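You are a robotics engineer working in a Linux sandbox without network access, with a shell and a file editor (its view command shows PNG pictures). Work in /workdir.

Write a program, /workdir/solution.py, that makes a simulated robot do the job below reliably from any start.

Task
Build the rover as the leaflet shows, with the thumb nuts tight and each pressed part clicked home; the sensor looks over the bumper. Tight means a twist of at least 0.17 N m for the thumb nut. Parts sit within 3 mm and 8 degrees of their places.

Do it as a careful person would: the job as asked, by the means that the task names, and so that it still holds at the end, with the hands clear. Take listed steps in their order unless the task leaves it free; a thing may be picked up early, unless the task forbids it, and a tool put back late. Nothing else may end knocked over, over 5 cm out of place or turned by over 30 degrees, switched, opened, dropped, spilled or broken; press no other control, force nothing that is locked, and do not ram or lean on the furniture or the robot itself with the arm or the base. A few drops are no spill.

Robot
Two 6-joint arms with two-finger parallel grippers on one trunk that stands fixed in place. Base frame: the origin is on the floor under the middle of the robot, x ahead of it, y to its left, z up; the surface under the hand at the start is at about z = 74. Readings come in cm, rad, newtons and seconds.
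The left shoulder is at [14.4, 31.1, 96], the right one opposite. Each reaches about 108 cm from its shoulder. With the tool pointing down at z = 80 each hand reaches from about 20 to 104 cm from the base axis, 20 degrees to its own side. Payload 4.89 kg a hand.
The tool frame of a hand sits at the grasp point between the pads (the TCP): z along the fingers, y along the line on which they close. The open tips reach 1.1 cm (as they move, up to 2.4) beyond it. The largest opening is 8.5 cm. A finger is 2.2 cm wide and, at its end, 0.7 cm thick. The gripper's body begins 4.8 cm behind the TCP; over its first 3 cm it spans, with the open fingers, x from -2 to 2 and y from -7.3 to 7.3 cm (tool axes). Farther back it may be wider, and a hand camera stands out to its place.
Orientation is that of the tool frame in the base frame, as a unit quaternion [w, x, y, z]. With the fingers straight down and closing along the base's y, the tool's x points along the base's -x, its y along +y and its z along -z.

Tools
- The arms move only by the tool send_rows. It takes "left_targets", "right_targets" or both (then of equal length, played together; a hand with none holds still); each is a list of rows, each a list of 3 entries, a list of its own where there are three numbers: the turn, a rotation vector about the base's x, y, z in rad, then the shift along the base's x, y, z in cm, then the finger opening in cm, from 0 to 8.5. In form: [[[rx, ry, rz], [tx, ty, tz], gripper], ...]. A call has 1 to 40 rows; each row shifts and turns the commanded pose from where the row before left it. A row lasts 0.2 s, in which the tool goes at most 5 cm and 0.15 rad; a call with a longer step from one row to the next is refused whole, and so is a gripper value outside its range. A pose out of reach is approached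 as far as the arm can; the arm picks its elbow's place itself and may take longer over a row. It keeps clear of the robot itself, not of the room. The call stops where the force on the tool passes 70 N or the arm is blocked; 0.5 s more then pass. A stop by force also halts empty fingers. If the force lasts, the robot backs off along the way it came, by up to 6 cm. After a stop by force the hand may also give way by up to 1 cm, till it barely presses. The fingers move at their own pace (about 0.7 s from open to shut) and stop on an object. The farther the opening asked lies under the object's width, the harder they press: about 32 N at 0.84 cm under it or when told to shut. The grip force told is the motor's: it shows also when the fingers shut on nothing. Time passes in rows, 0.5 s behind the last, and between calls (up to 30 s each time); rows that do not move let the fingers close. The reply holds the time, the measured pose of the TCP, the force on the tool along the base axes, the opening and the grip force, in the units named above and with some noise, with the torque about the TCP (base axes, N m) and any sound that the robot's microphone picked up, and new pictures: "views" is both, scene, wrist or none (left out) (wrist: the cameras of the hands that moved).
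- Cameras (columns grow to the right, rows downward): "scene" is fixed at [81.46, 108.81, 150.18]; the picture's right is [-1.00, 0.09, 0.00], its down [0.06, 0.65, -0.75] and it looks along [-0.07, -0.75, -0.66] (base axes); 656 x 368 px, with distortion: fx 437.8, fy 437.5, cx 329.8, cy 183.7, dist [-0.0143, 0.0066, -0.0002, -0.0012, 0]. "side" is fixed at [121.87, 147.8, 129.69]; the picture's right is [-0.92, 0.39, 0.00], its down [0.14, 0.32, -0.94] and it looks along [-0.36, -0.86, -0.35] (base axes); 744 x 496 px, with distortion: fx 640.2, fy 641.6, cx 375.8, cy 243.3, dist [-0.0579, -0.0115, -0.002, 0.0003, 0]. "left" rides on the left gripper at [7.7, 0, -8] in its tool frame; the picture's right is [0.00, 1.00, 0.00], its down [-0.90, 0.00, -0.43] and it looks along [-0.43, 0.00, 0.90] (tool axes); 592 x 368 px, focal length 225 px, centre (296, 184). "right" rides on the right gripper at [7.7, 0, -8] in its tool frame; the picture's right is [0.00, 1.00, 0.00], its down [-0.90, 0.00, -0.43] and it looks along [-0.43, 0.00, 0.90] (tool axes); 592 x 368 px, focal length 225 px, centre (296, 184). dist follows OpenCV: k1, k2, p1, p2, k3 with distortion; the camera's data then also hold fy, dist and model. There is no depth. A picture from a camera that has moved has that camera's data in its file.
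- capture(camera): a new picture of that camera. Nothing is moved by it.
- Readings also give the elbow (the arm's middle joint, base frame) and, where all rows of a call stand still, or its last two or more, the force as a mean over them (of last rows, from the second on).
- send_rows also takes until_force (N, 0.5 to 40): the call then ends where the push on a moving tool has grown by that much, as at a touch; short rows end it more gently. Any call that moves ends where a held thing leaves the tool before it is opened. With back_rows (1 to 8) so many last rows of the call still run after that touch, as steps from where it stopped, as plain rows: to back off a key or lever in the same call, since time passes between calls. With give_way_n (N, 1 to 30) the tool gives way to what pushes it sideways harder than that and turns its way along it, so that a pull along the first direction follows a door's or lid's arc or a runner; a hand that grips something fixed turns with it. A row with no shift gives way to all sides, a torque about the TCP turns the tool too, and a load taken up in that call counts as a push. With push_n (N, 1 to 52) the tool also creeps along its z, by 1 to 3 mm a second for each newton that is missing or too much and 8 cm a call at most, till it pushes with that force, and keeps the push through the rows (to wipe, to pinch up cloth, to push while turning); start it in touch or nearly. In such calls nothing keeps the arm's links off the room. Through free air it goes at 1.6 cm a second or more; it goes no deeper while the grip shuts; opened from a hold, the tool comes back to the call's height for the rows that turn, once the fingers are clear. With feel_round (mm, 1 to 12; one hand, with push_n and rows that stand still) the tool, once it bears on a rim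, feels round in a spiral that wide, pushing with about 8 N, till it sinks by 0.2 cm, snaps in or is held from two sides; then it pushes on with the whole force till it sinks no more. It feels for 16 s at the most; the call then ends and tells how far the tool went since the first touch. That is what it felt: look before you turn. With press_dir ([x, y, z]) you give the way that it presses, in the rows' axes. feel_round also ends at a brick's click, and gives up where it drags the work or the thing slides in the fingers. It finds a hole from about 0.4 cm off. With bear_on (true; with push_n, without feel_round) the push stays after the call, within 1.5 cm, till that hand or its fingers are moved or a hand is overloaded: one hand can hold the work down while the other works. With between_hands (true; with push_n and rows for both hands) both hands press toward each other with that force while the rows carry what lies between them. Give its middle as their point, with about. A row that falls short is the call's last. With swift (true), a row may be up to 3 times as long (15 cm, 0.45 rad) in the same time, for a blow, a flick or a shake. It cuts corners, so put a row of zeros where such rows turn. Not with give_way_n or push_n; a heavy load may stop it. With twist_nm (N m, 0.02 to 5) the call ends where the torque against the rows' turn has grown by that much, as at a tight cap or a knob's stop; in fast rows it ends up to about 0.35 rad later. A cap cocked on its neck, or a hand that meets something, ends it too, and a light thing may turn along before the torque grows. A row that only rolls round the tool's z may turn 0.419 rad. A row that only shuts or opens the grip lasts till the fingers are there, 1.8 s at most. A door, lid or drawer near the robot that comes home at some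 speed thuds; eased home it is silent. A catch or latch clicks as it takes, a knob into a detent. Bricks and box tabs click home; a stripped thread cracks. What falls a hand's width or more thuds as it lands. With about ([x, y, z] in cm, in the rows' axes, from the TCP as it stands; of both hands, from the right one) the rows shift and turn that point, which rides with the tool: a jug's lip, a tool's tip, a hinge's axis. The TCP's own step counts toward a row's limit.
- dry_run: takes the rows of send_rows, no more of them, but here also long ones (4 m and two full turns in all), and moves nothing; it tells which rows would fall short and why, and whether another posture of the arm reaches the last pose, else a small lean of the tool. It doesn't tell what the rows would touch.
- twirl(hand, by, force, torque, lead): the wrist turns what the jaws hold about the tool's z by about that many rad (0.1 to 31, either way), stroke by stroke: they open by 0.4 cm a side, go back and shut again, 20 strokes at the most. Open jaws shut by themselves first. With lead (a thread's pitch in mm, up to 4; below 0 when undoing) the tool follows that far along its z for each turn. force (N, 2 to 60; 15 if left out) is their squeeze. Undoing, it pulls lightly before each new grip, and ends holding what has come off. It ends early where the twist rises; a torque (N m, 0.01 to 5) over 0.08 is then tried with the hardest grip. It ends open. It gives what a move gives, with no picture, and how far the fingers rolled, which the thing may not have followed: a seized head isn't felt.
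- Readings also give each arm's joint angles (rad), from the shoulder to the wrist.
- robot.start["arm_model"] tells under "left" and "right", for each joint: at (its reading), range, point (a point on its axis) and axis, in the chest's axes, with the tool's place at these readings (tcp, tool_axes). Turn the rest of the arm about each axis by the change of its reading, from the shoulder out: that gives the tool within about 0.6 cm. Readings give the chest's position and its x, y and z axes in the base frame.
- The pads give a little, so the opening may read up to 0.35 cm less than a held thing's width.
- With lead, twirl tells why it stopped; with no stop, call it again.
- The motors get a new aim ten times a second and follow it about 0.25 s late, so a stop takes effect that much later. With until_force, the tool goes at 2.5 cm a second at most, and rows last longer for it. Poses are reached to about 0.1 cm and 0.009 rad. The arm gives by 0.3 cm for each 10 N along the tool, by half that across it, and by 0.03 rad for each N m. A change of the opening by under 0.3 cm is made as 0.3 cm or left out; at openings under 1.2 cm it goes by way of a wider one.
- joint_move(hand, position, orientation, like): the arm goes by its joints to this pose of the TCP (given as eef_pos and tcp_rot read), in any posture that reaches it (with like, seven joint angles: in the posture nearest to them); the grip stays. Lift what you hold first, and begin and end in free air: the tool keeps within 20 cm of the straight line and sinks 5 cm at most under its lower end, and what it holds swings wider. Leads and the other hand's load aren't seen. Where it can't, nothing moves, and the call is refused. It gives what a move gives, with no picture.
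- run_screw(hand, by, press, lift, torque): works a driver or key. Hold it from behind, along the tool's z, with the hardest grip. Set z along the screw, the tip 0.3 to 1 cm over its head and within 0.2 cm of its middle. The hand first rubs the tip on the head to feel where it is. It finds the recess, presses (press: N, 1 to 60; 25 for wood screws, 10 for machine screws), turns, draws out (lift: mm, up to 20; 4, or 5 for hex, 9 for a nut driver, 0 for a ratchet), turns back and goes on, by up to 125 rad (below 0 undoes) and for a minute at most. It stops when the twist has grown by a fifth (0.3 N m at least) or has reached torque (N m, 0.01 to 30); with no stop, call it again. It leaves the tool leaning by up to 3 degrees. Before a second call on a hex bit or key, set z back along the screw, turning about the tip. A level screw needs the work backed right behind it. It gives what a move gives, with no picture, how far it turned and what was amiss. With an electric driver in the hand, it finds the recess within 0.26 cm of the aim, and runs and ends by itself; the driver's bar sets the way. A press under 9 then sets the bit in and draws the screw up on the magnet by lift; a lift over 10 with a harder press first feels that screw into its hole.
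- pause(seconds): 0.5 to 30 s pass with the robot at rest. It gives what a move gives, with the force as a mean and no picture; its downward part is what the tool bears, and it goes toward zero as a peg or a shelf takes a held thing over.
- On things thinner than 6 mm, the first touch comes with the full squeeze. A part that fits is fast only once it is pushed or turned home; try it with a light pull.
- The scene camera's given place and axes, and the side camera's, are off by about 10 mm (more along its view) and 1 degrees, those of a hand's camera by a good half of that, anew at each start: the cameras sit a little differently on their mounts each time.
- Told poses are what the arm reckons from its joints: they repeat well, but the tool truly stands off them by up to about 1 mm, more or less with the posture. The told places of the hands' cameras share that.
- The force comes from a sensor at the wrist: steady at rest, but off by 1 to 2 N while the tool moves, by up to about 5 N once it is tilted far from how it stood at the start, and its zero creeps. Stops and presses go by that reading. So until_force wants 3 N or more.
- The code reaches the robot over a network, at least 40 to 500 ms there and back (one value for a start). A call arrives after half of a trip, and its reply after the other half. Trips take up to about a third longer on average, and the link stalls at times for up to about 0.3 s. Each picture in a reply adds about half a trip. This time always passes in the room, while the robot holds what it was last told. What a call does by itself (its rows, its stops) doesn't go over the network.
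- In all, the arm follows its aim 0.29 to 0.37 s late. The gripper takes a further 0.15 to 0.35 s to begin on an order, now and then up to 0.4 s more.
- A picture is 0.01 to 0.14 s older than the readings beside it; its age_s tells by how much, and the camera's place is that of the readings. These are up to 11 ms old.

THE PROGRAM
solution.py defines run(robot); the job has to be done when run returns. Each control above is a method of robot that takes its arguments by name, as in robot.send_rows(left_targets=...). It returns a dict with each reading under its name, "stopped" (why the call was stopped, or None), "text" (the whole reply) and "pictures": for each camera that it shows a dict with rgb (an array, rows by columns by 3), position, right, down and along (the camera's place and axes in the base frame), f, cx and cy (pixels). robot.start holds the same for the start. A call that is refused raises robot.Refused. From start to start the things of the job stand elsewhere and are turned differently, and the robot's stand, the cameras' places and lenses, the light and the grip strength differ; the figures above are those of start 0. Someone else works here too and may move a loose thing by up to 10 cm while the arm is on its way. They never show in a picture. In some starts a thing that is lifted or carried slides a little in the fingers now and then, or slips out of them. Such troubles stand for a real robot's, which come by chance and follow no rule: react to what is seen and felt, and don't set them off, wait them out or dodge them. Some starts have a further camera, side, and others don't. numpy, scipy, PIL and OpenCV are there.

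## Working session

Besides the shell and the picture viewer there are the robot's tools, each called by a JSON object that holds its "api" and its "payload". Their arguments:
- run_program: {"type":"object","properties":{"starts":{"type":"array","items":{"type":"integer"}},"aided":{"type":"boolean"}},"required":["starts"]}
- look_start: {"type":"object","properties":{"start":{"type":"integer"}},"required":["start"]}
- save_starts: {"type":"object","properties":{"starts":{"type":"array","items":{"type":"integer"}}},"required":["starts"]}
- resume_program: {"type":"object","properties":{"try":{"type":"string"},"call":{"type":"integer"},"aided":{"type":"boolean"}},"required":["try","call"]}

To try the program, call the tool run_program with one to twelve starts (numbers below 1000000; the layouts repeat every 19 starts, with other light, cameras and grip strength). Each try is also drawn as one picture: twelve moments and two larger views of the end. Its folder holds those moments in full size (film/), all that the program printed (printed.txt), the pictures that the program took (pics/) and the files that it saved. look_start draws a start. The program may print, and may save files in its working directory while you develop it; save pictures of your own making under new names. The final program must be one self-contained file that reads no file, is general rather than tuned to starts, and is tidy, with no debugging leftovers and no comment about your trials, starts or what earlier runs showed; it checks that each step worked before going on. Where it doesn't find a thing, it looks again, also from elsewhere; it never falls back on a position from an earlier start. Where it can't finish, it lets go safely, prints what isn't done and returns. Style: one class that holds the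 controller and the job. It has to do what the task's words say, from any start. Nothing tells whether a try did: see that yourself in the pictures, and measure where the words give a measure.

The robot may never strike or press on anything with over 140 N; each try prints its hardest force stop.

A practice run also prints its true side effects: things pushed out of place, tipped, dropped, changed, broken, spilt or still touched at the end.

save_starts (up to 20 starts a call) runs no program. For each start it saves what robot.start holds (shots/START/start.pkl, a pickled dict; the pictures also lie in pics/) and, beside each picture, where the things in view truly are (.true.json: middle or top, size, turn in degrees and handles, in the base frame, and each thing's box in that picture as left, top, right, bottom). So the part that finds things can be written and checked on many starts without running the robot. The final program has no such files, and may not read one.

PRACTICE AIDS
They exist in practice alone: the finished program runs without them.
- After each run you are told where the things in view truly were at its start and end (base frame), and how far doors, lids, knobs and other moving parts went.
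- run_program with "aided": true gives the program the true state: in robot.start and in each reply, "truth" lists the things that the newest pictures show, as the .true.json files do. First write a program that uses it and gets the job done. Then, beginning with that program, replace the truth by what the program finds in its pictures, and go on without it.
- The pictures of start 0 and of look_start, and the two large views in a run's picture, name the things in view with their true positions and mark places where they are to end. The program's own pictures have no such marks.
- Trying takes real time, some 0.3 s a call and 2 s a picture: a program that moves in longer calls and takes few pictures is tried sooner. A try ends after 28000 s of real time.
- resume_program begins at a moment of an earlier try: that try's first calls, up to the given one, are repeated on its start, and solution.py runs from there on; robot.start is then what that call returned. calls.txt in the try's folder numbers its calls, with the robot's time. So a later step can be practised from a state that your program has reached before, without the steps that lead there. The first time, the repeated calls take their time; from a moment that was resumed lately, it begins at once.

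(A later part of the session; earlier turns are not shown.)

View /tmp/a.png

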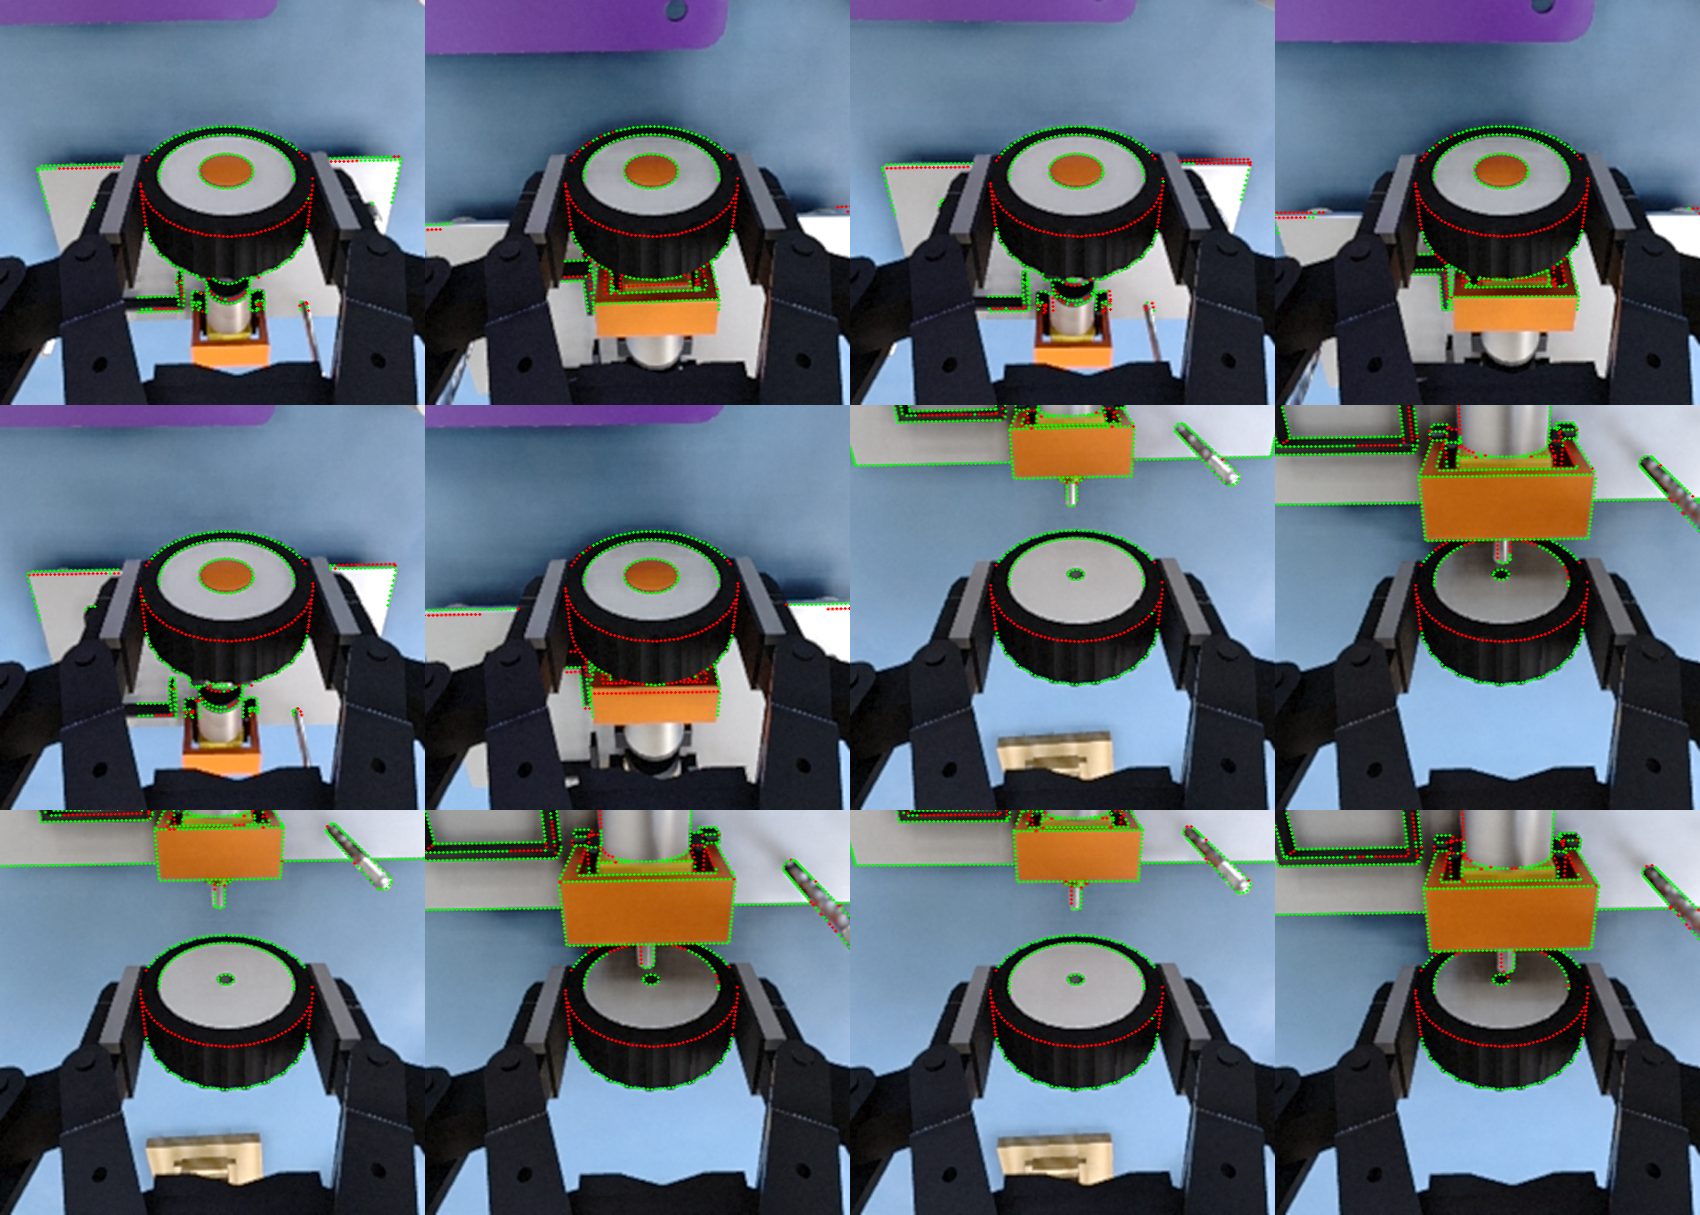

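```bash
cd /workdir; ls; ls dev; wc -l src/*; grep -n "def " src/f_job.py src/d_arm.py
```

```text
data
dev
pics
runs
shots
solution.py
src
src_bak1
src_bak2
src_bak3
src_bak4
src_bak5
src_bak6
src_bak7
src_bak8
src_bak9
start0
v
ba0.py
base.py
build.py
c1.pkl
c1.py
c2.pkl
c2.py
c3.py
c4.py
c5.py
c6.py
c7.py
c8.py
chain.py
chk.py
core.py
crop.py
d1.pkl
d1.py
d2.py
d3.pkl
d3.py
deckdrop.py
dims.py
drop.py
droptest.py
ds.py
dt.py
e1.py
e2.py
e3.py
e4.py
ends.py
ev
fs.py
g1.py
g2.py
g3.py
geo.py
heights.py
hooks.py
inject.py
kin0.py
lg
lib.py
mc.py
ml.py
ml2.py
models_dev.py
mont.py
ortho.py
pics.py
rank.py
replay.py
roll.py
sh.py
sv.py
t_sits.py
track.py
w1.pkl
w10.pkl
w11.pkl
w12.pkl
w2.pkl
w3.pkl
w4.pkl
w5.pkl
w6.pkl
w7.pkl
w8.pkl
w9.pkl
  182 src/a_geo.py
  193 src/b_parts.py
  522 src/c_vision.py
  269 src/d_arm.py
  716 src/f_job.py
 1882 total
src/f_job.py:3:def make_step(kind, base, place, entry, pressed=False):
src/f_job.py:8:def leaflet_steps():
src/f_job.py:48:    def __init__(self, robot):
src/f_job.py:64:    def call(self, control, **arguments):
src/f_job.py:76:    def tool(self, hand='left'):
src/f_job.py:80:    def gap(self, hand='left'):
src/f_job.py:83:    def move(self, goal, hand='left', stride=4.5, **options):
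src/f_job.py:96:    def go(self, goal, hand='left', stride=4.5, **options):
src/f_job.py:104:    def check_load(self):
src/f_job.py:110:    def push(self, force, rows=5, **options):
src/f_job.py:117:    def set_fingers(self, opening):
src/f_job.py:121:    def obstacles(self, *but):
src/f_job.py:124:    def room(self, tool, cloud, enough=1.2):
src/f_job.py:132:    def way_to(self, goal):
src/f_job.py:137:        def free(pose):
src/f_job.py:148:    def travel(self, goal):
src/f_job.py:159:    def look(self):
src/f_job.py:169:    def look_at(self, point, away, turn=0.0, lean=0.0):
src/f_job.py:180:    def look_around(self, point, away, sides):
src/f_job.py:184:    def overview(self, reach, bearing):
src/f_job.py:188:    def all_of(self, kind):
src/f_job.py:191:    def others(self, thing):
src/f_job.py:194:    def calibrate(self, views, blurs):
src/f_job.py:199:    def take_stock(self, kind, count, views):
src/f_job.py:221:    def survey(self):
src/f_job.py:247:    def face_cap(self, wheel, views):
src/f_job.py:254:    def shows(self, part, view):
src/f_job.py:266:    def places_to_search(self, part):
src/f_job.py:279:    def search(self, part):
src/f_job.py:296:    def find_lost(self):
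src/f_job.py:304:    def track_rover(self, view, freedom=STEADY, search=False):
src/f_job.py:319:    def locate_rover(self):
src/f_job.py:327:    def measure_load(self, view):
src/f_job.py:337:    def sits(self, step, allowed=0.3):
src/f_job.py:355:    def pick(self, part, grip):
src/f_job.py:383:    def let_go(self):
src/f_job.py:390:    def over_table(self, points, margin):
src/f_job.py:399:    def free_places(self, part):
src/f_job.py:409:    def landing_pose(self, spot, yaw):
src/f_job.py:417:    def set_down(self, target=None):
src/f_job.py:444:    def drag(self, part):
src/f_job.py:462:    def fetch(self, step):
src/f_job.py:487:    def target(self, step):
src/f_job.py:490:    def line_up(self, step, offset, hover=0.0):
src/f_job.py:512:    def sink_to(self, height):
src/f_job.py:517:    def lower_into_place(self, step):
src/f_job.py:536:    def slide_onto_shaft(self, step):
src/f_job.py:552:    def press(self, step, forces):
src/f_job.py:561:    def press_home(self, step):
src/f_job.py:573:    def squeeze_home(self, step):
src/f_job.py:586:    def screw_down(self, step):
src/f_job.py:609:    def twist(self):
src/f_job.py:612:    def wring(self):
src/f_job.py:623:    def tighten(self, tool, grip):
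src/f_job.py:634:    def put_in(self, step):
src/f_job.py:645:    def install(self, step, again):
src/f_job.py:662:    def get_clear(self):
src/f_job.py:673:    def carry_out(self, step):
src/f_job.py:690:    def withdraw(self):
src/f_job.py:700:    def build(self):
src/f_job.py:715:def run(robot):
src/d_arm.py:10:def posture(hand, tool):
src/d_arm.py:27:def reachable(hand, tool, spare=0.8):
src/d_arm.py:33:def gripper_shape(gap):
src/d_arm.py:41:def tips_shape(gap):
src/d_arm.py:45:def clearance(hand, tool, gap, cloud, enough=1.0):
src/d_arm.py:58:def route(hand, start, goal, stride):
src/d_arm.py:72:def drawn_in(hand, tool, spare):
src/d_arm.py:77:def pointing(yaw, lean=0.0):
src/d_arm.py:82:def backed(tool, way):
src/d_arm.py:87:def vantage(point, away, yaw, lean):
src/d_arm.py:93:def outward(hand, point):
src/d_arm.py:99:def pinch(width, middle, turns, seating=None, bites=(1.2, 0.9, 0.6, 0.3), aside=0.6):
src/d_arm.py:135:def grips_of(faces, base, bite, pitch=0.0, aside=0.0, play=1.3):
src/d_arm.py:142:def lean_of(tool):
src/d_arm.py:146:def grip_cost(tool, gap, cloud, least):
src/d_arm.py:155:def seating_grips(part, target, cloud):
src/d_arm.py:170:def landing(kind, in_hand, gap):
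src/d_arm.py:186:def carrying_grip(part, cloud, play=1.3, least=0.2):
src/d_arm.py:215:def way_out(part, tool, cloud):
src/d_arm.py:217:    def rooms(shift):
src/d_arm.py:221:    def tightness(shift):
src/d_arm.py:232:def touching(point, cloud):
src/d_arm.py:243:def summit(part):
src/d_arm.py:250:def drag_for(part, tool, cloud, on_top):
src/d_arm.py:252:    def merit(shift):
src/d_arm.py:256:    def room(shift):
```

```bash
cd /workdir; cat src/f_job.py
```

```text
# ------------------------------------------------------------------------------------ the job

def make_step(kind, base, place, entry, pressed=False):
    """A part's place on its base, and how far from there it is still free."""
    return Record(kind=kind, base=base, place=place, entry=entry, pressed=pressed, part=None, fast=False)


def leaflet_steps():
    return [
        *[make_step('motor', 'chassis', upright(3.975 * s, 0, 1.65, np.pi * (s < 0)), 1.3) for s in SIDES],
        *[make_step('clip', 'chassis', upright(4.5 * s, 0, 1.5), 1.3, True) for s in SIDES],
        *[make_step('wheel', 'chassis', upright(7.1 * s, 0, 2.85, np.pi * (s < 0)), 1.2, True) for s in SIDES[::-1]],
        make_step('bumper', 'chassis', upright(0, -7.5, 1.5), 1.2, True),
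        make_step('battery', 'chassis', upright(0, 4.71, 1.5), 0.8),
        *[make_step('spacer', 'chassis', upright(x, y, 1.5), 5.45) for x, y in STUDS],
        make_step('deck', 'chassis', upright(0, DECK_Y, 5.1), 1.85),
        *[make_step('nut', 'chassis', upright(x, y, 5.5), 1.45) for x, y in STUDS],
        make_step('sensor', 'deck', upright(0, -6.5, 0.4), 0.85, True),
        make_step('controller', 'deck', upright(0, 0.3, 0.4), 1.1, True),
        make_step('beacon', 'deck', upright(-4.2, 5.7, 0.4), 0.95, True),
        make_step('antenna', 'deck', upright(4.2, 5.7, 0.4), 0.95, True)]


KIT = {'deck': 1, 'full rack': 1, 'bumper': 1, 'battery': 1, 'controller': 1, 'sensor': 1, 'motor': 2,
       'beacon': 1, 'clip': 2, 'antenna': 1, 'nut': 3, 'spacer': 3}
# Reach and bearing of the left hand for views of the whole table, as seen from its shoulder.
OVERVIEWS = ((74, 0.0), (57, -0.5), (78, -0.3), (62, 0.25), (52, -0.85), (42, -0.3))
# Heights at which the hand may travel (0 for straight on), and the reach that it then keeps to spare.
LOW_WAYS = ((0, 0), (83, 1), (85, 2), (87, 2))
HIGH_WAYS = ((89, 3), (95, 5), (95, 15), (105, 12), (108, 25))
THREAD_PITCH_MM, THREAD_LENGTH, FIRST_ROLL = 0.8, 0.48, -1.3
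# The twist at the wrist that a nut is turned to, and the least that will do, with a margin for the hand's push.
FULL_NM, TIGHT_NM = 0.3, 0.25
# How far a pose may be off, along and about the axes.
STEADY = np.array([0.03, 0.03, 0, 0, 0, 0.003])
IN_PLACE = np.array([0.2, 0.2, 0.2, 0.03, 0.03, 0.03])
HELD_FIRMLY = np.array([0.1, 0.05, 0.02, 0.003, 0.003, 0.01])
HELD_LOOSELY = np.array([0.04, 0.05, 0.5, 0.01, 0.04, 0.01])
ATTEMPTS = 6


class RoverBuilder:
    """Moves the arms, keeps track of the things on the table, and works through the leaflet.

    Whatever goes wrong raises a RuntimeError, upon which the step in hand is tried again.
    """

    def __init__(self, robot):
        self.robot = robot
        self.readings = dict(robot.start)
        self.aim = {hand: self.tool(hand) for hand in SHOULDERS}
        self.opening = {hand: min(self.gap(hand), 8.5) for hand in SHOULDERS}
        self.mount = np.eye(4)
        self.things = []
        self.rover = []
        self.overviews = []
        self.blocked = []
        self.held = None
        self.steps = leaflet_steps()
        self.step = self.steps[0]

    # -------------------------------------------------------------------------------- moving

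    def call(self, control, **arguments):
        try:
            reply = getattr(self.robot, control)(**arguments)
        except self.robot.Refused as refusal:
            raise RuntimeError(f'the robot refused a call: {refusal}') from refusal
        self.readings.update(reply)
        # A pressed part snaps as it goes home, and pops if it comes out again.
        for sound in str(reply.get('heard')).split(', '):
            if sound in ('snap', 'pop') and self.step.pressed:
                self.step.fast = sound == 'snap'
        return reply

    def tool(self, hand='left'):
        w, x, y, z = self.readings[f'{hand}_tcp_rot']
        return frame(self.readings[f'{hand}_eef_pos'], Rotation.from_quat([x, y, z, w]).as_rotvec())

    def gap(self, hand='left'):
        return self.readings[f'{hand}_finger_gap']

    def move(self, goal, hand='left', stride=4.5, **options):
        """Go straight to the goal; gives the reason if the arm stopped on the way."""
        poses = [self.aim[hand]] + route(hand, self.aim[hand], goal, stride)
        rows = [[turn_of(b @ inverse(a)).tolist(), (b - a)[:3, 3].tolist(), float(self.opening[hand])]
                for a, b in zip(poses, poses[1:])]
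        for first in range(0, len(rows), 40):
            stopped = self.call('send_rows', **{f'{hand}_targets': rows[first:first + 40]}, **options)['stopped']
            if stopped:
                break
        self.aim[hand] = self.tool(hand) if stopped else goal
        self.check_load()
        return stopped

    def go(self, goal, hand='left', stride=4.5, **options):
        """A move that has to get through."""
        stopped = self.move(goal, hand, stride, **options)
        if stopped:
            raise RuntimeError(f'the {hand} hand was stopped: {stopped}')
        if distance(self.tool(hand), goal) > 0.15:
            self.aim[hand] = self.tool(hand)

    def check_load(self):
        if self.held and self.gap() < self.held.width - 0.6:
            part, self.held = self.held, None
            part.pose, part.lost = self.tool() @ part.in_hand, True
            raise RuntimeError(f'the {part.kind} slipped out of the fingers')

    def push(self, force, rows=5, **options):
        """Press along the fingers for a moment; a push of 1 N takes the load off again."""
        still = [[[0, 0, 0], [0, 0, 0], float(self.opening['left'])]] * rows
        self.call('send_rows', left_targets=still, push_n=force, **options)
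        self.aim['left'] = self.tool()
        self.check_load()

    def set_fingers(self, opening):
        self.opening['left'] = opening
        self.move(self.aim['left'])

    def obstacles(self, *but):
        return cloud_of([thing for thing in self.things if not thing.lost and not among(thing, (self.held, *but))])

    def room(self, tool, cloud, enough=1.2):
        """The room that the left hand and its load would have at this pose."""
        room = clearance('left', tool, self.gap(), cloud, enough)
        if self.held:
            load = placed(self.held, tool @ self.held.in_hand)
            room = min(room, room_around(load, cloud, enough), above_table(load))
        return room

    def way_to(self, goal):
        """Corners of a free way to the goal, or None; only near its ends may it be as narrow as they are."""
        start, cloud = self.aim['left'], self.obstacles()
        ends = [(end, self.room(end, cloud)) for end in (start, goal)]

        def free(pose):
            least = min(1.2, *(room + 0.2 * max(distance(pose, end) - 4, 0) for end, room in ends)) - 0.1
            return reachable('left', pose, 0.1) and self.room(pose, cloud) > least

        for height, spare in HIGH_WAYS if any(thing.lost for thing in self.things) else LOW_WAYS + HIGH_WAYS:
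            corners = [drawn_in('left', shifted(end, max(height - end[2, 3], 0) * Z), spare)
                       for end in (start, goal) if height] + [goal]
            if all(free(pose) for a, b in zip([start] + corners, corners) for pose in route('left', a, b, 1.5)):
                return corners
        return None

    def travel(self, goal):
        """Go to the goal by a free way, more gently with a part in hand."""
        corners = self.way_to(goal)
        if corners is None:
            raise RuntimeError('the hand has no free way')
        for corner in corners:
            if not np.allclose(corner, self.aim['left'], atol=0.01):
                self.go(corner, stride=2.5 if self.held else 4.5)

    # -------------------------------------------------------------------------------- looking

    def look(self):
        """A view from where the hand is; loose things that are gone from it are noted as lost."""
        picture = self.call('capture', camera='left')['pictures']['left']
        view = make_view(picture, self.mount, self.gap())
        if self.held:
            self.held.pose = view.tool @ self.held.in_hand
        for thing in vanished(view, self.things):
            thing.lost |= not (thing.trusted or among(thing, self.rover + [self.step.part]))
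        return view

    def look_at(self, point, away, turn=0.0, lean=0.0):
        """A view of the point from the first free place near the wanted one, or None."""
        cloud = self.obstacles()
        changes = product((0, 4, 10, 16), (0, 0.3, 0.6, 0.8), (0, -0.4, 0.4, -turn / 2, -turn))
        for farther, more, aside in sorted(changes, key=lambda change: np.abs(change) @ [0.3, 2, 1.5]):
            tool = vantage(point, away + farther, outward('left', point) + turn + aside, lean + more)
            if reachable('left', tool) and self.room(tool, cloud, enough=2.5) > 2 and self.way_to(tool):
                self.travel(tool)
                return self.look()
        return None

    def look_around(self, point, away, sides):
        """Views of the point from as many as possible of the sides, each a turn and a lean."""
        return list(filter(None, [self.look_at(point, away, *side) for side in sides]))

    def overview(self, reach, bearing):
        self.travel(shifted(pointing(bearing - 0.4), SHOULDERS['left'] + reach * along(bearing) + 11 * Z))
        return self.look()

    def all_of(self, kind):
        return [thing for thing in self.things if thing.kind == kind]

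    def others(self, thing):
        return [other for other in self.things if other is not thing and not other.lost]

    def calibrate(self, views, blurs):
        """Fit the place of the camera on the hand together with all things known."""
        fit(self.things, views, self.things, ON_TABLE, blurs, calibrate=True)
        self.mount = inverse(views[0].told) @ views[0].pose

    def take_stock(self, kind, count, views):
        """Find so many things of a kind; while in doubt, look closer at the candidates, and then farther afield."""
        inspected = []
        while True:
            found = [thing for thing in find(kind, views, self.things) if thing.likeness > FAINT][:count + 1]
            weakest, rival = ([thing.likeness for thing in found] + [0] * (count + 1))[count - 1:count + 1]
            doubtful = [centre_of(thing) for thing in found if thing.likeness < max(LIKELY, rival + 0.15) and self.rover
                        and all(np.linalg.norm(centre_of(thing) - place) > 4 for place in inspected)]
            if weakest > max(LIKELY, rival + 0.15):
                break
            if doubtful:
                inspected.append(doubtful[0])
                views += self.look_around(doubtful[0], 23, [(0, 0)])
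            elif len(self.overviews) < len(OVERVIEWS) and weakest < rival + 0.3:
                self.overviews.append(self.overview(*OVERVIEWS[len(self.overviews)]))
                views.append(self.overviews[-1])
            elif weakest > POSSIBLE:
                break
            else:
                raise RuntimeError(f'no {kind} was found')
        self.things += found[:count]

    def survey(self):
        """Park the right hand, and find everything on the table."""
        self.go(shifted(pointing(0.0), SHOULDERS['right'] + [36, 2, 12]), 'right')
        self.set_fingers(8.5)
        self.overviews = [self.overview(*place) for place in OVERVIEWS[:2]]
        views = list(self.overviews)
        self.take_stock('chassis', 1, views)
        self.rover = self.things[:1]
        centre = apply(self.rover[0].pose, 1.5 * Z)
        self.things.append(find_leaflet(views, self.things, centre))
        views += self.look_around(centre, 21, ((-1.6, 0.2), (-0.2, -0.15), (0.3, 0.5), (1.8, 0.2)))
        self.calibrate(views, (10, 6, 3, 2))
        for kind, count in KIT.items():
            self.take_stock(kind, count, views)
            if kind == 'bumper':
                self.calibrate(views, (4, 2, 1))
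        rack = self.all_of('full rack')[0]
        rack.kind, rack.shape = 'rack', SHAPES['rack']
        self.things += [make_thing('wheel', rack.pose @ frame(slot)) for slot in RACK_SLOTS]
        views += self.look_around(centre_of(rack), 22, ((-0.7, 0.3), (0.5, 0.3)))
        for wheel in self.all_of('wheel'):
            self.face_cap(wheel, views[-2:])
        self.calibrate(views, (3, 2, 1, 0.8))
        self.things.append(make_thing('riser', shifted(self.all_of('deck')[0].pose, -DECK_RISER * Z)))
        self.overviews = [against(view, self.things) for view in self.overviews]

    def face_cap(self, wheel, views):
        """Settle which way round a wheel stands."""
        ways = spun(wheel, (0, np.pi))
        fit(ways, views, self.others(wheel), ON_TABLE)
        masks = [covered(view, [view.fingers]) for view in views]
        wheel.pose = max(ways, key=lambda way: rate(way, views, masks)).pose

    def shows(self, part, view):
        """Whether the view shows the part about where it should be; if so, its pose is refined."""
        trial = placed(part, part.pose)
        turns = YAW_PERIODS[part.kind] > 0 or not stands(part)
        # A wheel that is seen edge-on doesn't show how far it has rolled.
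        edge_on = part.kind == 'wheel' and abs(unit((part.pose - view.pose)[:3, 3]) @ part.pose[:3, 0]) < 0.25
        fit([trial], [view], self.others(part), ON_TABLE * [1, not edge_on, 1, 1, 1, turns], (5, 2.5, 1.2, 0.8),
            axes=part.pose if edge_on else None)
        if trial.support > SEEN:
            part.pose = trial.pose
        return trial.support > SEEN

    def places_to_search(self, part):
        """Where a lost part was last, and then wherever a view of the table shows a stray patch of its colour."""
        searched = [centre_of(part) * [1, 1, 0] + (TABLE_HEIGHT + 1) * Z]
        yield searched[0]
        for where in OVERVIEWS:
            view = against(self.overview(*where), self.others(part))
            hidden = view.tints[BLUE] > 128
            for place in colour_patches(view, hidden, *SIGNS[part.kind]):
                if (all(np.linalg.norm(place - other) > 12 for other in searched)
                        and on_table(view, view.depth == 0, place, part.shape.radius + 1)):
                    searched.append(place)
                    yield place

    def search(self, part):
        """The best find of a lost part: seen from above at the likely places, and then closely from all round."""
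        best = None
        for place in self.places_to_search(part):
            found = None
            for away, sides in ((25, ((-1.3, 0), (0, 0), (1.3, 0))), (18, ((2, 0.35), (0, 0.35), (-2, 0.35)))):
                views = self.look_around(place, away, sides)
                found = find_stray(part.kind, views, self.others(part), place) if len(views) > 1 else found
                if not found:
                    break
                place = centre_of(found)
            if found and found.likeness > (best.likeness if best else POSSIBLE):
                best = found
                if best.likeness > LIKELY:
< truncated lines 293-408 >
    def landing_pose(self, spot, yaw):
        """The tool pose at which the held part, as upright as may be, or a finger meets the table."""
        part = self.held
        tool = pointing(yaw) @ frame(turn=landing(part.kind, part.in_hand, part.grip.width)[1])
        tool = shifted(tool, spot - centre_of(placed(part, tool @ part.in_hand)))
        gripper = Record(shape=gripper_shape(part.grip.width), pose=tool)
        return shifted(tool, -min(above_table(placed(part, tool @ part.in_hand)), above_table(gripper)) * Z)

    def set_down(self, target=None):
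        """Put the held part on the table, where a grip from straight above can take it to the target."""
        part, cloud = self.held, self.obstacles()
        part.in_hand = righted(part.kind, part.in_hand, -Z) if part.kind == 'wheel' else part.in_hand
        self.measure_load(self.look())
        for spot in self.free_places(part)[:40]:
            costs = {yaw: grip_cost(shifted(self.landing_pose(spot, yaw), 0.6 * Z), part.grip.release, cloud, 0.5)
                     for yaw in np.arange(12) * TURN / 12}
            for yaw in sorted((yaw for yaw in costs if costs[yaw] < np.inf), key=costs.get):
                tool = self.landing_pose(spot, yaw)
                rest = placed(part, righted(part.kind, tool @ part.in_hand, Z))
                handy = target is None or not stands(rest) or seating_grips(rest, target, cloud)
                if handy and room_around(rest, cloud, 2) > 1.5 and self.way_to(shifted(tool, 5 * Z)):
                    self.travel(shifted(tool, 5 * Z))
                    self.measure_load(self.look())
                    tool = self.landing_pose(spot, yaw)
                    self.blocked.append(spot)
                    self.go(shifted(tool, 0.8 * Z), stride=0.5, until_force=8)
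                    self.blocked.pop()
                    self.move(shifted(tool, -0.2 * Z), stride=0.1, until_force=3.5)
                    self.let_go()
                    part.pose = righted(part.kind, part.pose, Z)
                    part.lost = part.pose[2, 2] < 0.9
                    part.pose = grounded(placed(part, levelled(part)))
                    return
        raise RuntimeError(f'there is no room to set the {part.kind} down')

    def drag(self, part):
        """Slide a part into the open with the finger tips on its top; False if there is no way to."""
        cloud = self.obstacles(part)
        tool = touching(summit(part), cloud)
        shift = None if tool is None else drag_for(part, tool, cloud, lambda point: self.over_table(point, 3))
        if shift is None:
            return False
        self.set_fingers(0)
        self.travel(backed(tool, 3))
        part.lost = True
        self.go(shifted(tool, 0.7 * Z), stride=1.0, until_force=5)
        self.move(shifted(tool, -0.6 * Z), stride=0.25, until_force=4)
        self.move(shifted(self.aim['left'], shift), stride=0.3, push_n=5, press_dir=[0, 0, -1])
        self.aim['left'] = self.tool()
        self.go(shifted(self.tool(), 4 * Z), stride=1.5)
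        part.pose = shifted(part.pose, shift)
        return True

    def fetch(self, step):
        """Get the part into the hand, gripped so that it can go to its place."""
        part, target = step.part, self.target(step)
        for _ in range(10):
            self.find_lost()
            cloud = self.obstacles(part)
            grips = seating_grips(part, target, cloud)
            grip = grips[0] if grips else carrying_grip(part, cloud)
            if grip is None and self.drag(part):
                continue
            grip = grip or carrying_grip(part, cloud, play=0.5, least=0.02)
            if grip is None:
                part.lost = True
                raise RuntimeError(f'the {part.kind} is out of reach')
            toppled = not stands(part)
            if self.pick(part, grip):
                if grips:
                    part.in_hand = part.in_hand @ grip.pose @ inverse(grips[1].pose)
                    return
                self.set_down(target)
                part.lost |= toppled
        raise RuntimeError(f'the {part.kind} could not be taken up')

    # -------------------------------------------------------------------------------- assembling

    def target(self, step):
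        return self.all_of(step.base)[0].pose @ step.place

    def line_up(self, step, offset, hover=0.0):
        """Hold the part exactly at this offset from its place; gives the tool pose for the place."""
        part, located = self.held, False
        for _ in range(4):
            above = shifted(self.target(step) @ inverse(part.in_hand), offset + hover * Z)
            if distance(above, self.aim['left']) > 1:
                self.travel(shifted(above, 1.5 * Z))
            self.go(above, stride=0.5)
            view = self.look()
            self.measure_load(view)
            if not self.track_rover(view) and not located:
                self.locate_rover()
                located = True
                continue
            tool = self.target(step) @ inverse(part.in_hand)
            if distance(shifted(tool, offset + hover * Z), above) < 0.3:
                self.go(shifted(tool, offset), stride=0.5)
                if distance(self.aim['left'], shifted(tool, offset)) > 0:
                    self.go(shifted(tool, offset), stride=0.5)
                return tool
        raise RuntimeError(f'the {part.kind} could not be lined up')

    def sink_to(self, height):
        """Lower the hand till it bears; tells how far above this height that was."""
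        self.move(shifted(self.aim['left'], (height - 0.4 - self.tool()[2, 3]) * Z), stride=0.2, until_force=5)
        return self.tool()[2, 3] - height

    def lower_into_place(self, step):
        """Lower the held part into its place, feeling for the way if it catches; one that sticks is left there."""
        for slack in (0.35, 0.55, 0.65):
            seat = self.line_up(step, (step.entry + 0.5) * Z)[2, 3]
            height = seat + THREAD_LENGTH * (step.kind == 'nut')
            short = self.sink_to(height)
            for force, options in ((7, {}), (10, {'feel_round': 4})):
                if short > slack:
                    self.push(force, **options)
                    self.push(1, rows=2)
                    short = self.sink_to(height)
            if short <= slack:
                return
            lift = seat + step.entry + 0.5 - self.tool()[2, 3]
            if self.move(shifted(self.aim['left'], lift * Z), stride=0.25, until_force=5):
                self.sink_to(height)
                return
        raise RuntimeError(f'the {step.kind} would not go into its place')

    def slide_onto_shaft(self, step):
        """Slide the held wheel onto its motor's shaft; if it only pushes the rover away, try again a little aside."""
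        for aside in (0, 0.15, -0.15):
            out, across = self.target(step)[:3, :2].T
            offset = (step.entry + 0.5) * out + aside * across
            tool = shifted(self.line_up(step, offset, hover=4.0), offset)
            self.move(shifted(tool, -step.entry * out), stride=0.1, until_force=8)
            self.track_rover(self.look(), ON_TABLE)
            rest = (step.part.pose - self.target(step))[:3, 3] @ out
            if rest < 0.8:
                self.move(shifted(self.aim['left'], -(rest + 0.15) * out), stride=0.1, until_force=8)
                return
            self.go(tool, stride=0.3)
            self.go(shifted(tool, 4 * Z), stride=1.0)
        raise RuntimeError('the wheel would not go onto its shaft')

    def press(self, step, forces):
        """Press harder and harder till the part clicks or the fingers slide, and ease off without pulling."""
        height = self.tool()[2, 3]
        for force in forces:
            if not step.fast and height - self.tool()[2, 3] < 0.25:
                self.push(force)
        self.push(7)
        self.push(1, rows=3)

    def press_home(self, step):
        """Press on the part with shut fingers; on the controller, behind its buttons."""
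        top = apply(self.target(step), [0, 0.4 * (step.kind == 'controller'), step.part.shape.corners[-1, 2]])
        cloud = self.obstacles(step.part)
        tool = min((shifted(pointing(yaw), top + finger_tip(0) * Z) for yaw in np.arange(12) * TURN / 12),
                   key=lambda tool: grip_cost(tool, 0, cloud, 0.1))
        self.travel(shifted(tool, 3 * Z))
        self.set_fingers(0)
        self.move(shifted(tool, -0.5 * Z), stride=0.25, until_force=5)
        self.press(step, (30, 45))
        self.go(shifted(tool, 3 * Z), stride=1.5)

    def squeeze_home(self, step):
        """Squeeze the wheel against the back of its motor: one finger on its cap, the other between the motors."""
        back = self.target(step) @ frame((0.35 - abs(step.place[0, 3]), 0, 0.6))
        cloud = self.obstacles(step.part, *self.rover)
        tool = min((back @ frame((8.1 / 2, 0, finger_tip(7.4))) @ pointing(s * TURN / 4) for s in SIDES),
                   key=lambda tool: grip_cost(tool, 8.1, cloud, 0.1))
        self.set_fingers(8.1)
        self.travel(shifted(tool, 2 * Z))
        if not self.move(tool, stride=0.2, until_force=5):
            self.set_fingers(5.5)
            self.set_fingers(8.1)
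        self.go(shifted(tool, 4 * Z), stride=1.5)

    def screw_down(self, step):
        """Run the nut down its thread and tighten it."""
        faces, nut = PINCHES['nut'][0], shifted(self.target(step), THREAD_LENGTH * Z)
        grip = min((grip for base in faces.frames for grip in grips_of(faces, base, faces.seating)),
                   key=lambda grip: abs(posture('left', nut @ grip.pose).roll - FIRST_ROLL))
        tool = nut @ grip.pose
        clear_of_deck = tool[2, 3] - THREAD_LENGTH + 0.2
        self.set_fingers(grip.opening)
        self.travel(shifted(tool, 2 * Z))
        for _ in range(6):
            self.go(tool, stride=0.4)
            stopped = self.call('twirl', hand='left', by=31, lead=THREAD_PITCH_MM, torque=0.07)['stopped']
            self.aim['left'] = self.tool()
            if self.gap() < grip.width - 0.6:
                raise RuntimeError('the nut came off its stud')
            tool = shifted(tool, self.tool()[:3, 3] - tool[:3, 3])
            if stopped:
                tool = shifted(tool, (clear_of_deck - tool[2, 3]) * Z)
                step.fast = self.tighten(tool, grip)
                if step.fast:
                    break
        self.go(backed(self.tool(), 4.5), stride=1.5)

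    def twist(self):
        return -float(np.dot(self.readings['left_wrist_torque'], self.tool()[:3, 2]))

    def wring(self):
        """Turn the nut on, bearing down a little, till the twist is full or grows no more; gives the most it was."""
        twists = [self.twist()]
        self.set_fingers(0)
        self.push(5, rows=3)
        while twists[-1] - twists[0] < FULL_NM and (len(twists) < 5 or twists[-1] > twists[-5] + 0.03):
            self.move(self.aim['left'] @ frame(turn=0.08 * Z))
            twists.append(self.twist())
        self.push(1, rows=2)
        return max(twists) - twists[0]

    def tighten(self, tool, grip):
        """Tighten the nut, with a new grip when the fingers slip over its knurl; tells whether it came tight."""
        most = 0.0
        for turn in (0, 0.17, 0.35, 0.09):
            self.go(tool @ frame(turn=turn * Z))
            most = max(most, self.wring())
            self.set_fingers(grip.opening)
            if not 0.1 < most < FULL_NM:
                break
        return most > TIGHT_NM

    def put_in(self, step):
        """Bring the part to its place and let go of it there."""
        self.fetch(step)
        if step.kind == 'wheel':
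            self.slide_onto_shaft(step)
        else:
            self.lower_into_place(step)
            if step.pressed:
                self.press(step, (20, 30, 38))
        self.let_go()

    def install(self, step, again):
        """Take one step of the leaflet, or what is left of it, and check the result."""
        slack = {'nut': THREAD_LENGTH + 0.3, 'wheel': 0.45}.get(step.kind, 0.3)
        nearby = again and distance(step.part.pose, self.target(step)) < 12
        if not step.fast and not (nearby and self.sits(step, slack)):
            step.part.lost |= again
            self.put_in(step)
            if not step.fast and not self.sits(step, slack):
                raise RuntimeError(f'the {step.kind} does not sit in its place')
        if step.pressed or step.kind == 'nut':
            if not step.fast:
                {'wheel': self.squeeze_home, 'nut': self.screw_down}.get(step.kind, self.press_home)(step)
            if not step.fast:
                raise RuntimeError(f'the {step.kind} did not come fast')
            if not self.sits(step):
                raise RuntimeError(f'the {step.kind} is fast, but not seen in its place')

    def get_clear(self):
        """Draw the hand back, and put down whatever it holds."""
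        self.aim['left'] = self.tool()
        if not self.held:
            self.set_fingers(min(self.gap() + 0.6, 8.5))
        self.move(backed(self.tool(), 5), stride=1.0, until_force=15)
        self.aim['left'] = self.tool()
        if self.held:
            self.set_down()
        self.set_fingers(8.5)

    def carry_out(self, step):
        """Do a step, recovering from setbacks."""
        self.step = step
        loose = [part for part in self.all_of(step.kind) if not among(part, self.rover)]
        step.part = min(loose, key=lambda part: np.linalg.norm(part.pose[:3, 3] - SHOULDERS['left']))
        for attempt in range(ATTEMPTS):
            try:
                if attempt:
                    self.get_clear()
                    self.locate_rover()
                self.install(step, again=attempt > 0)
                self.rover.append(step.part)
                return
            except RuntimeError as setback:
                print(f'Setback: {setback}.')
        raise RuntimeError(f'the {step.kind} could not be fitted')

    def withdraw(self):
        """Leave the hand empty, open and well away from the table."""
        try:
            self.get_clear()
        except RuntimeError:
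            if self.held:
                self.move(shifted(self.aim['left'], -20 * Z), stride=0.5, until_force=5)
                self.let_go()
        self.go(drawn_in('left', shifted(self.aim['left'], (105 - self.aim['left'][2, 3]) * Z), 25))

    def build(self):
        try:
            self.survey()
            while self.steps:
                self.carry_out(self.steps[0])
                self.steps.pop(0)
            print('The rover is built.')
        except Exception as trouble:
            print(f'Stopped, as {trouble}. Not done: {", ".join(step.kind for step in self.steps)}.')
        try:
            self.withdraw()
        except RuntimeError as trouble:
            print(f'The hand could not be withdrawn: {trouble}.')


def run(robot):
    RoverBuilder(robot).build()
```

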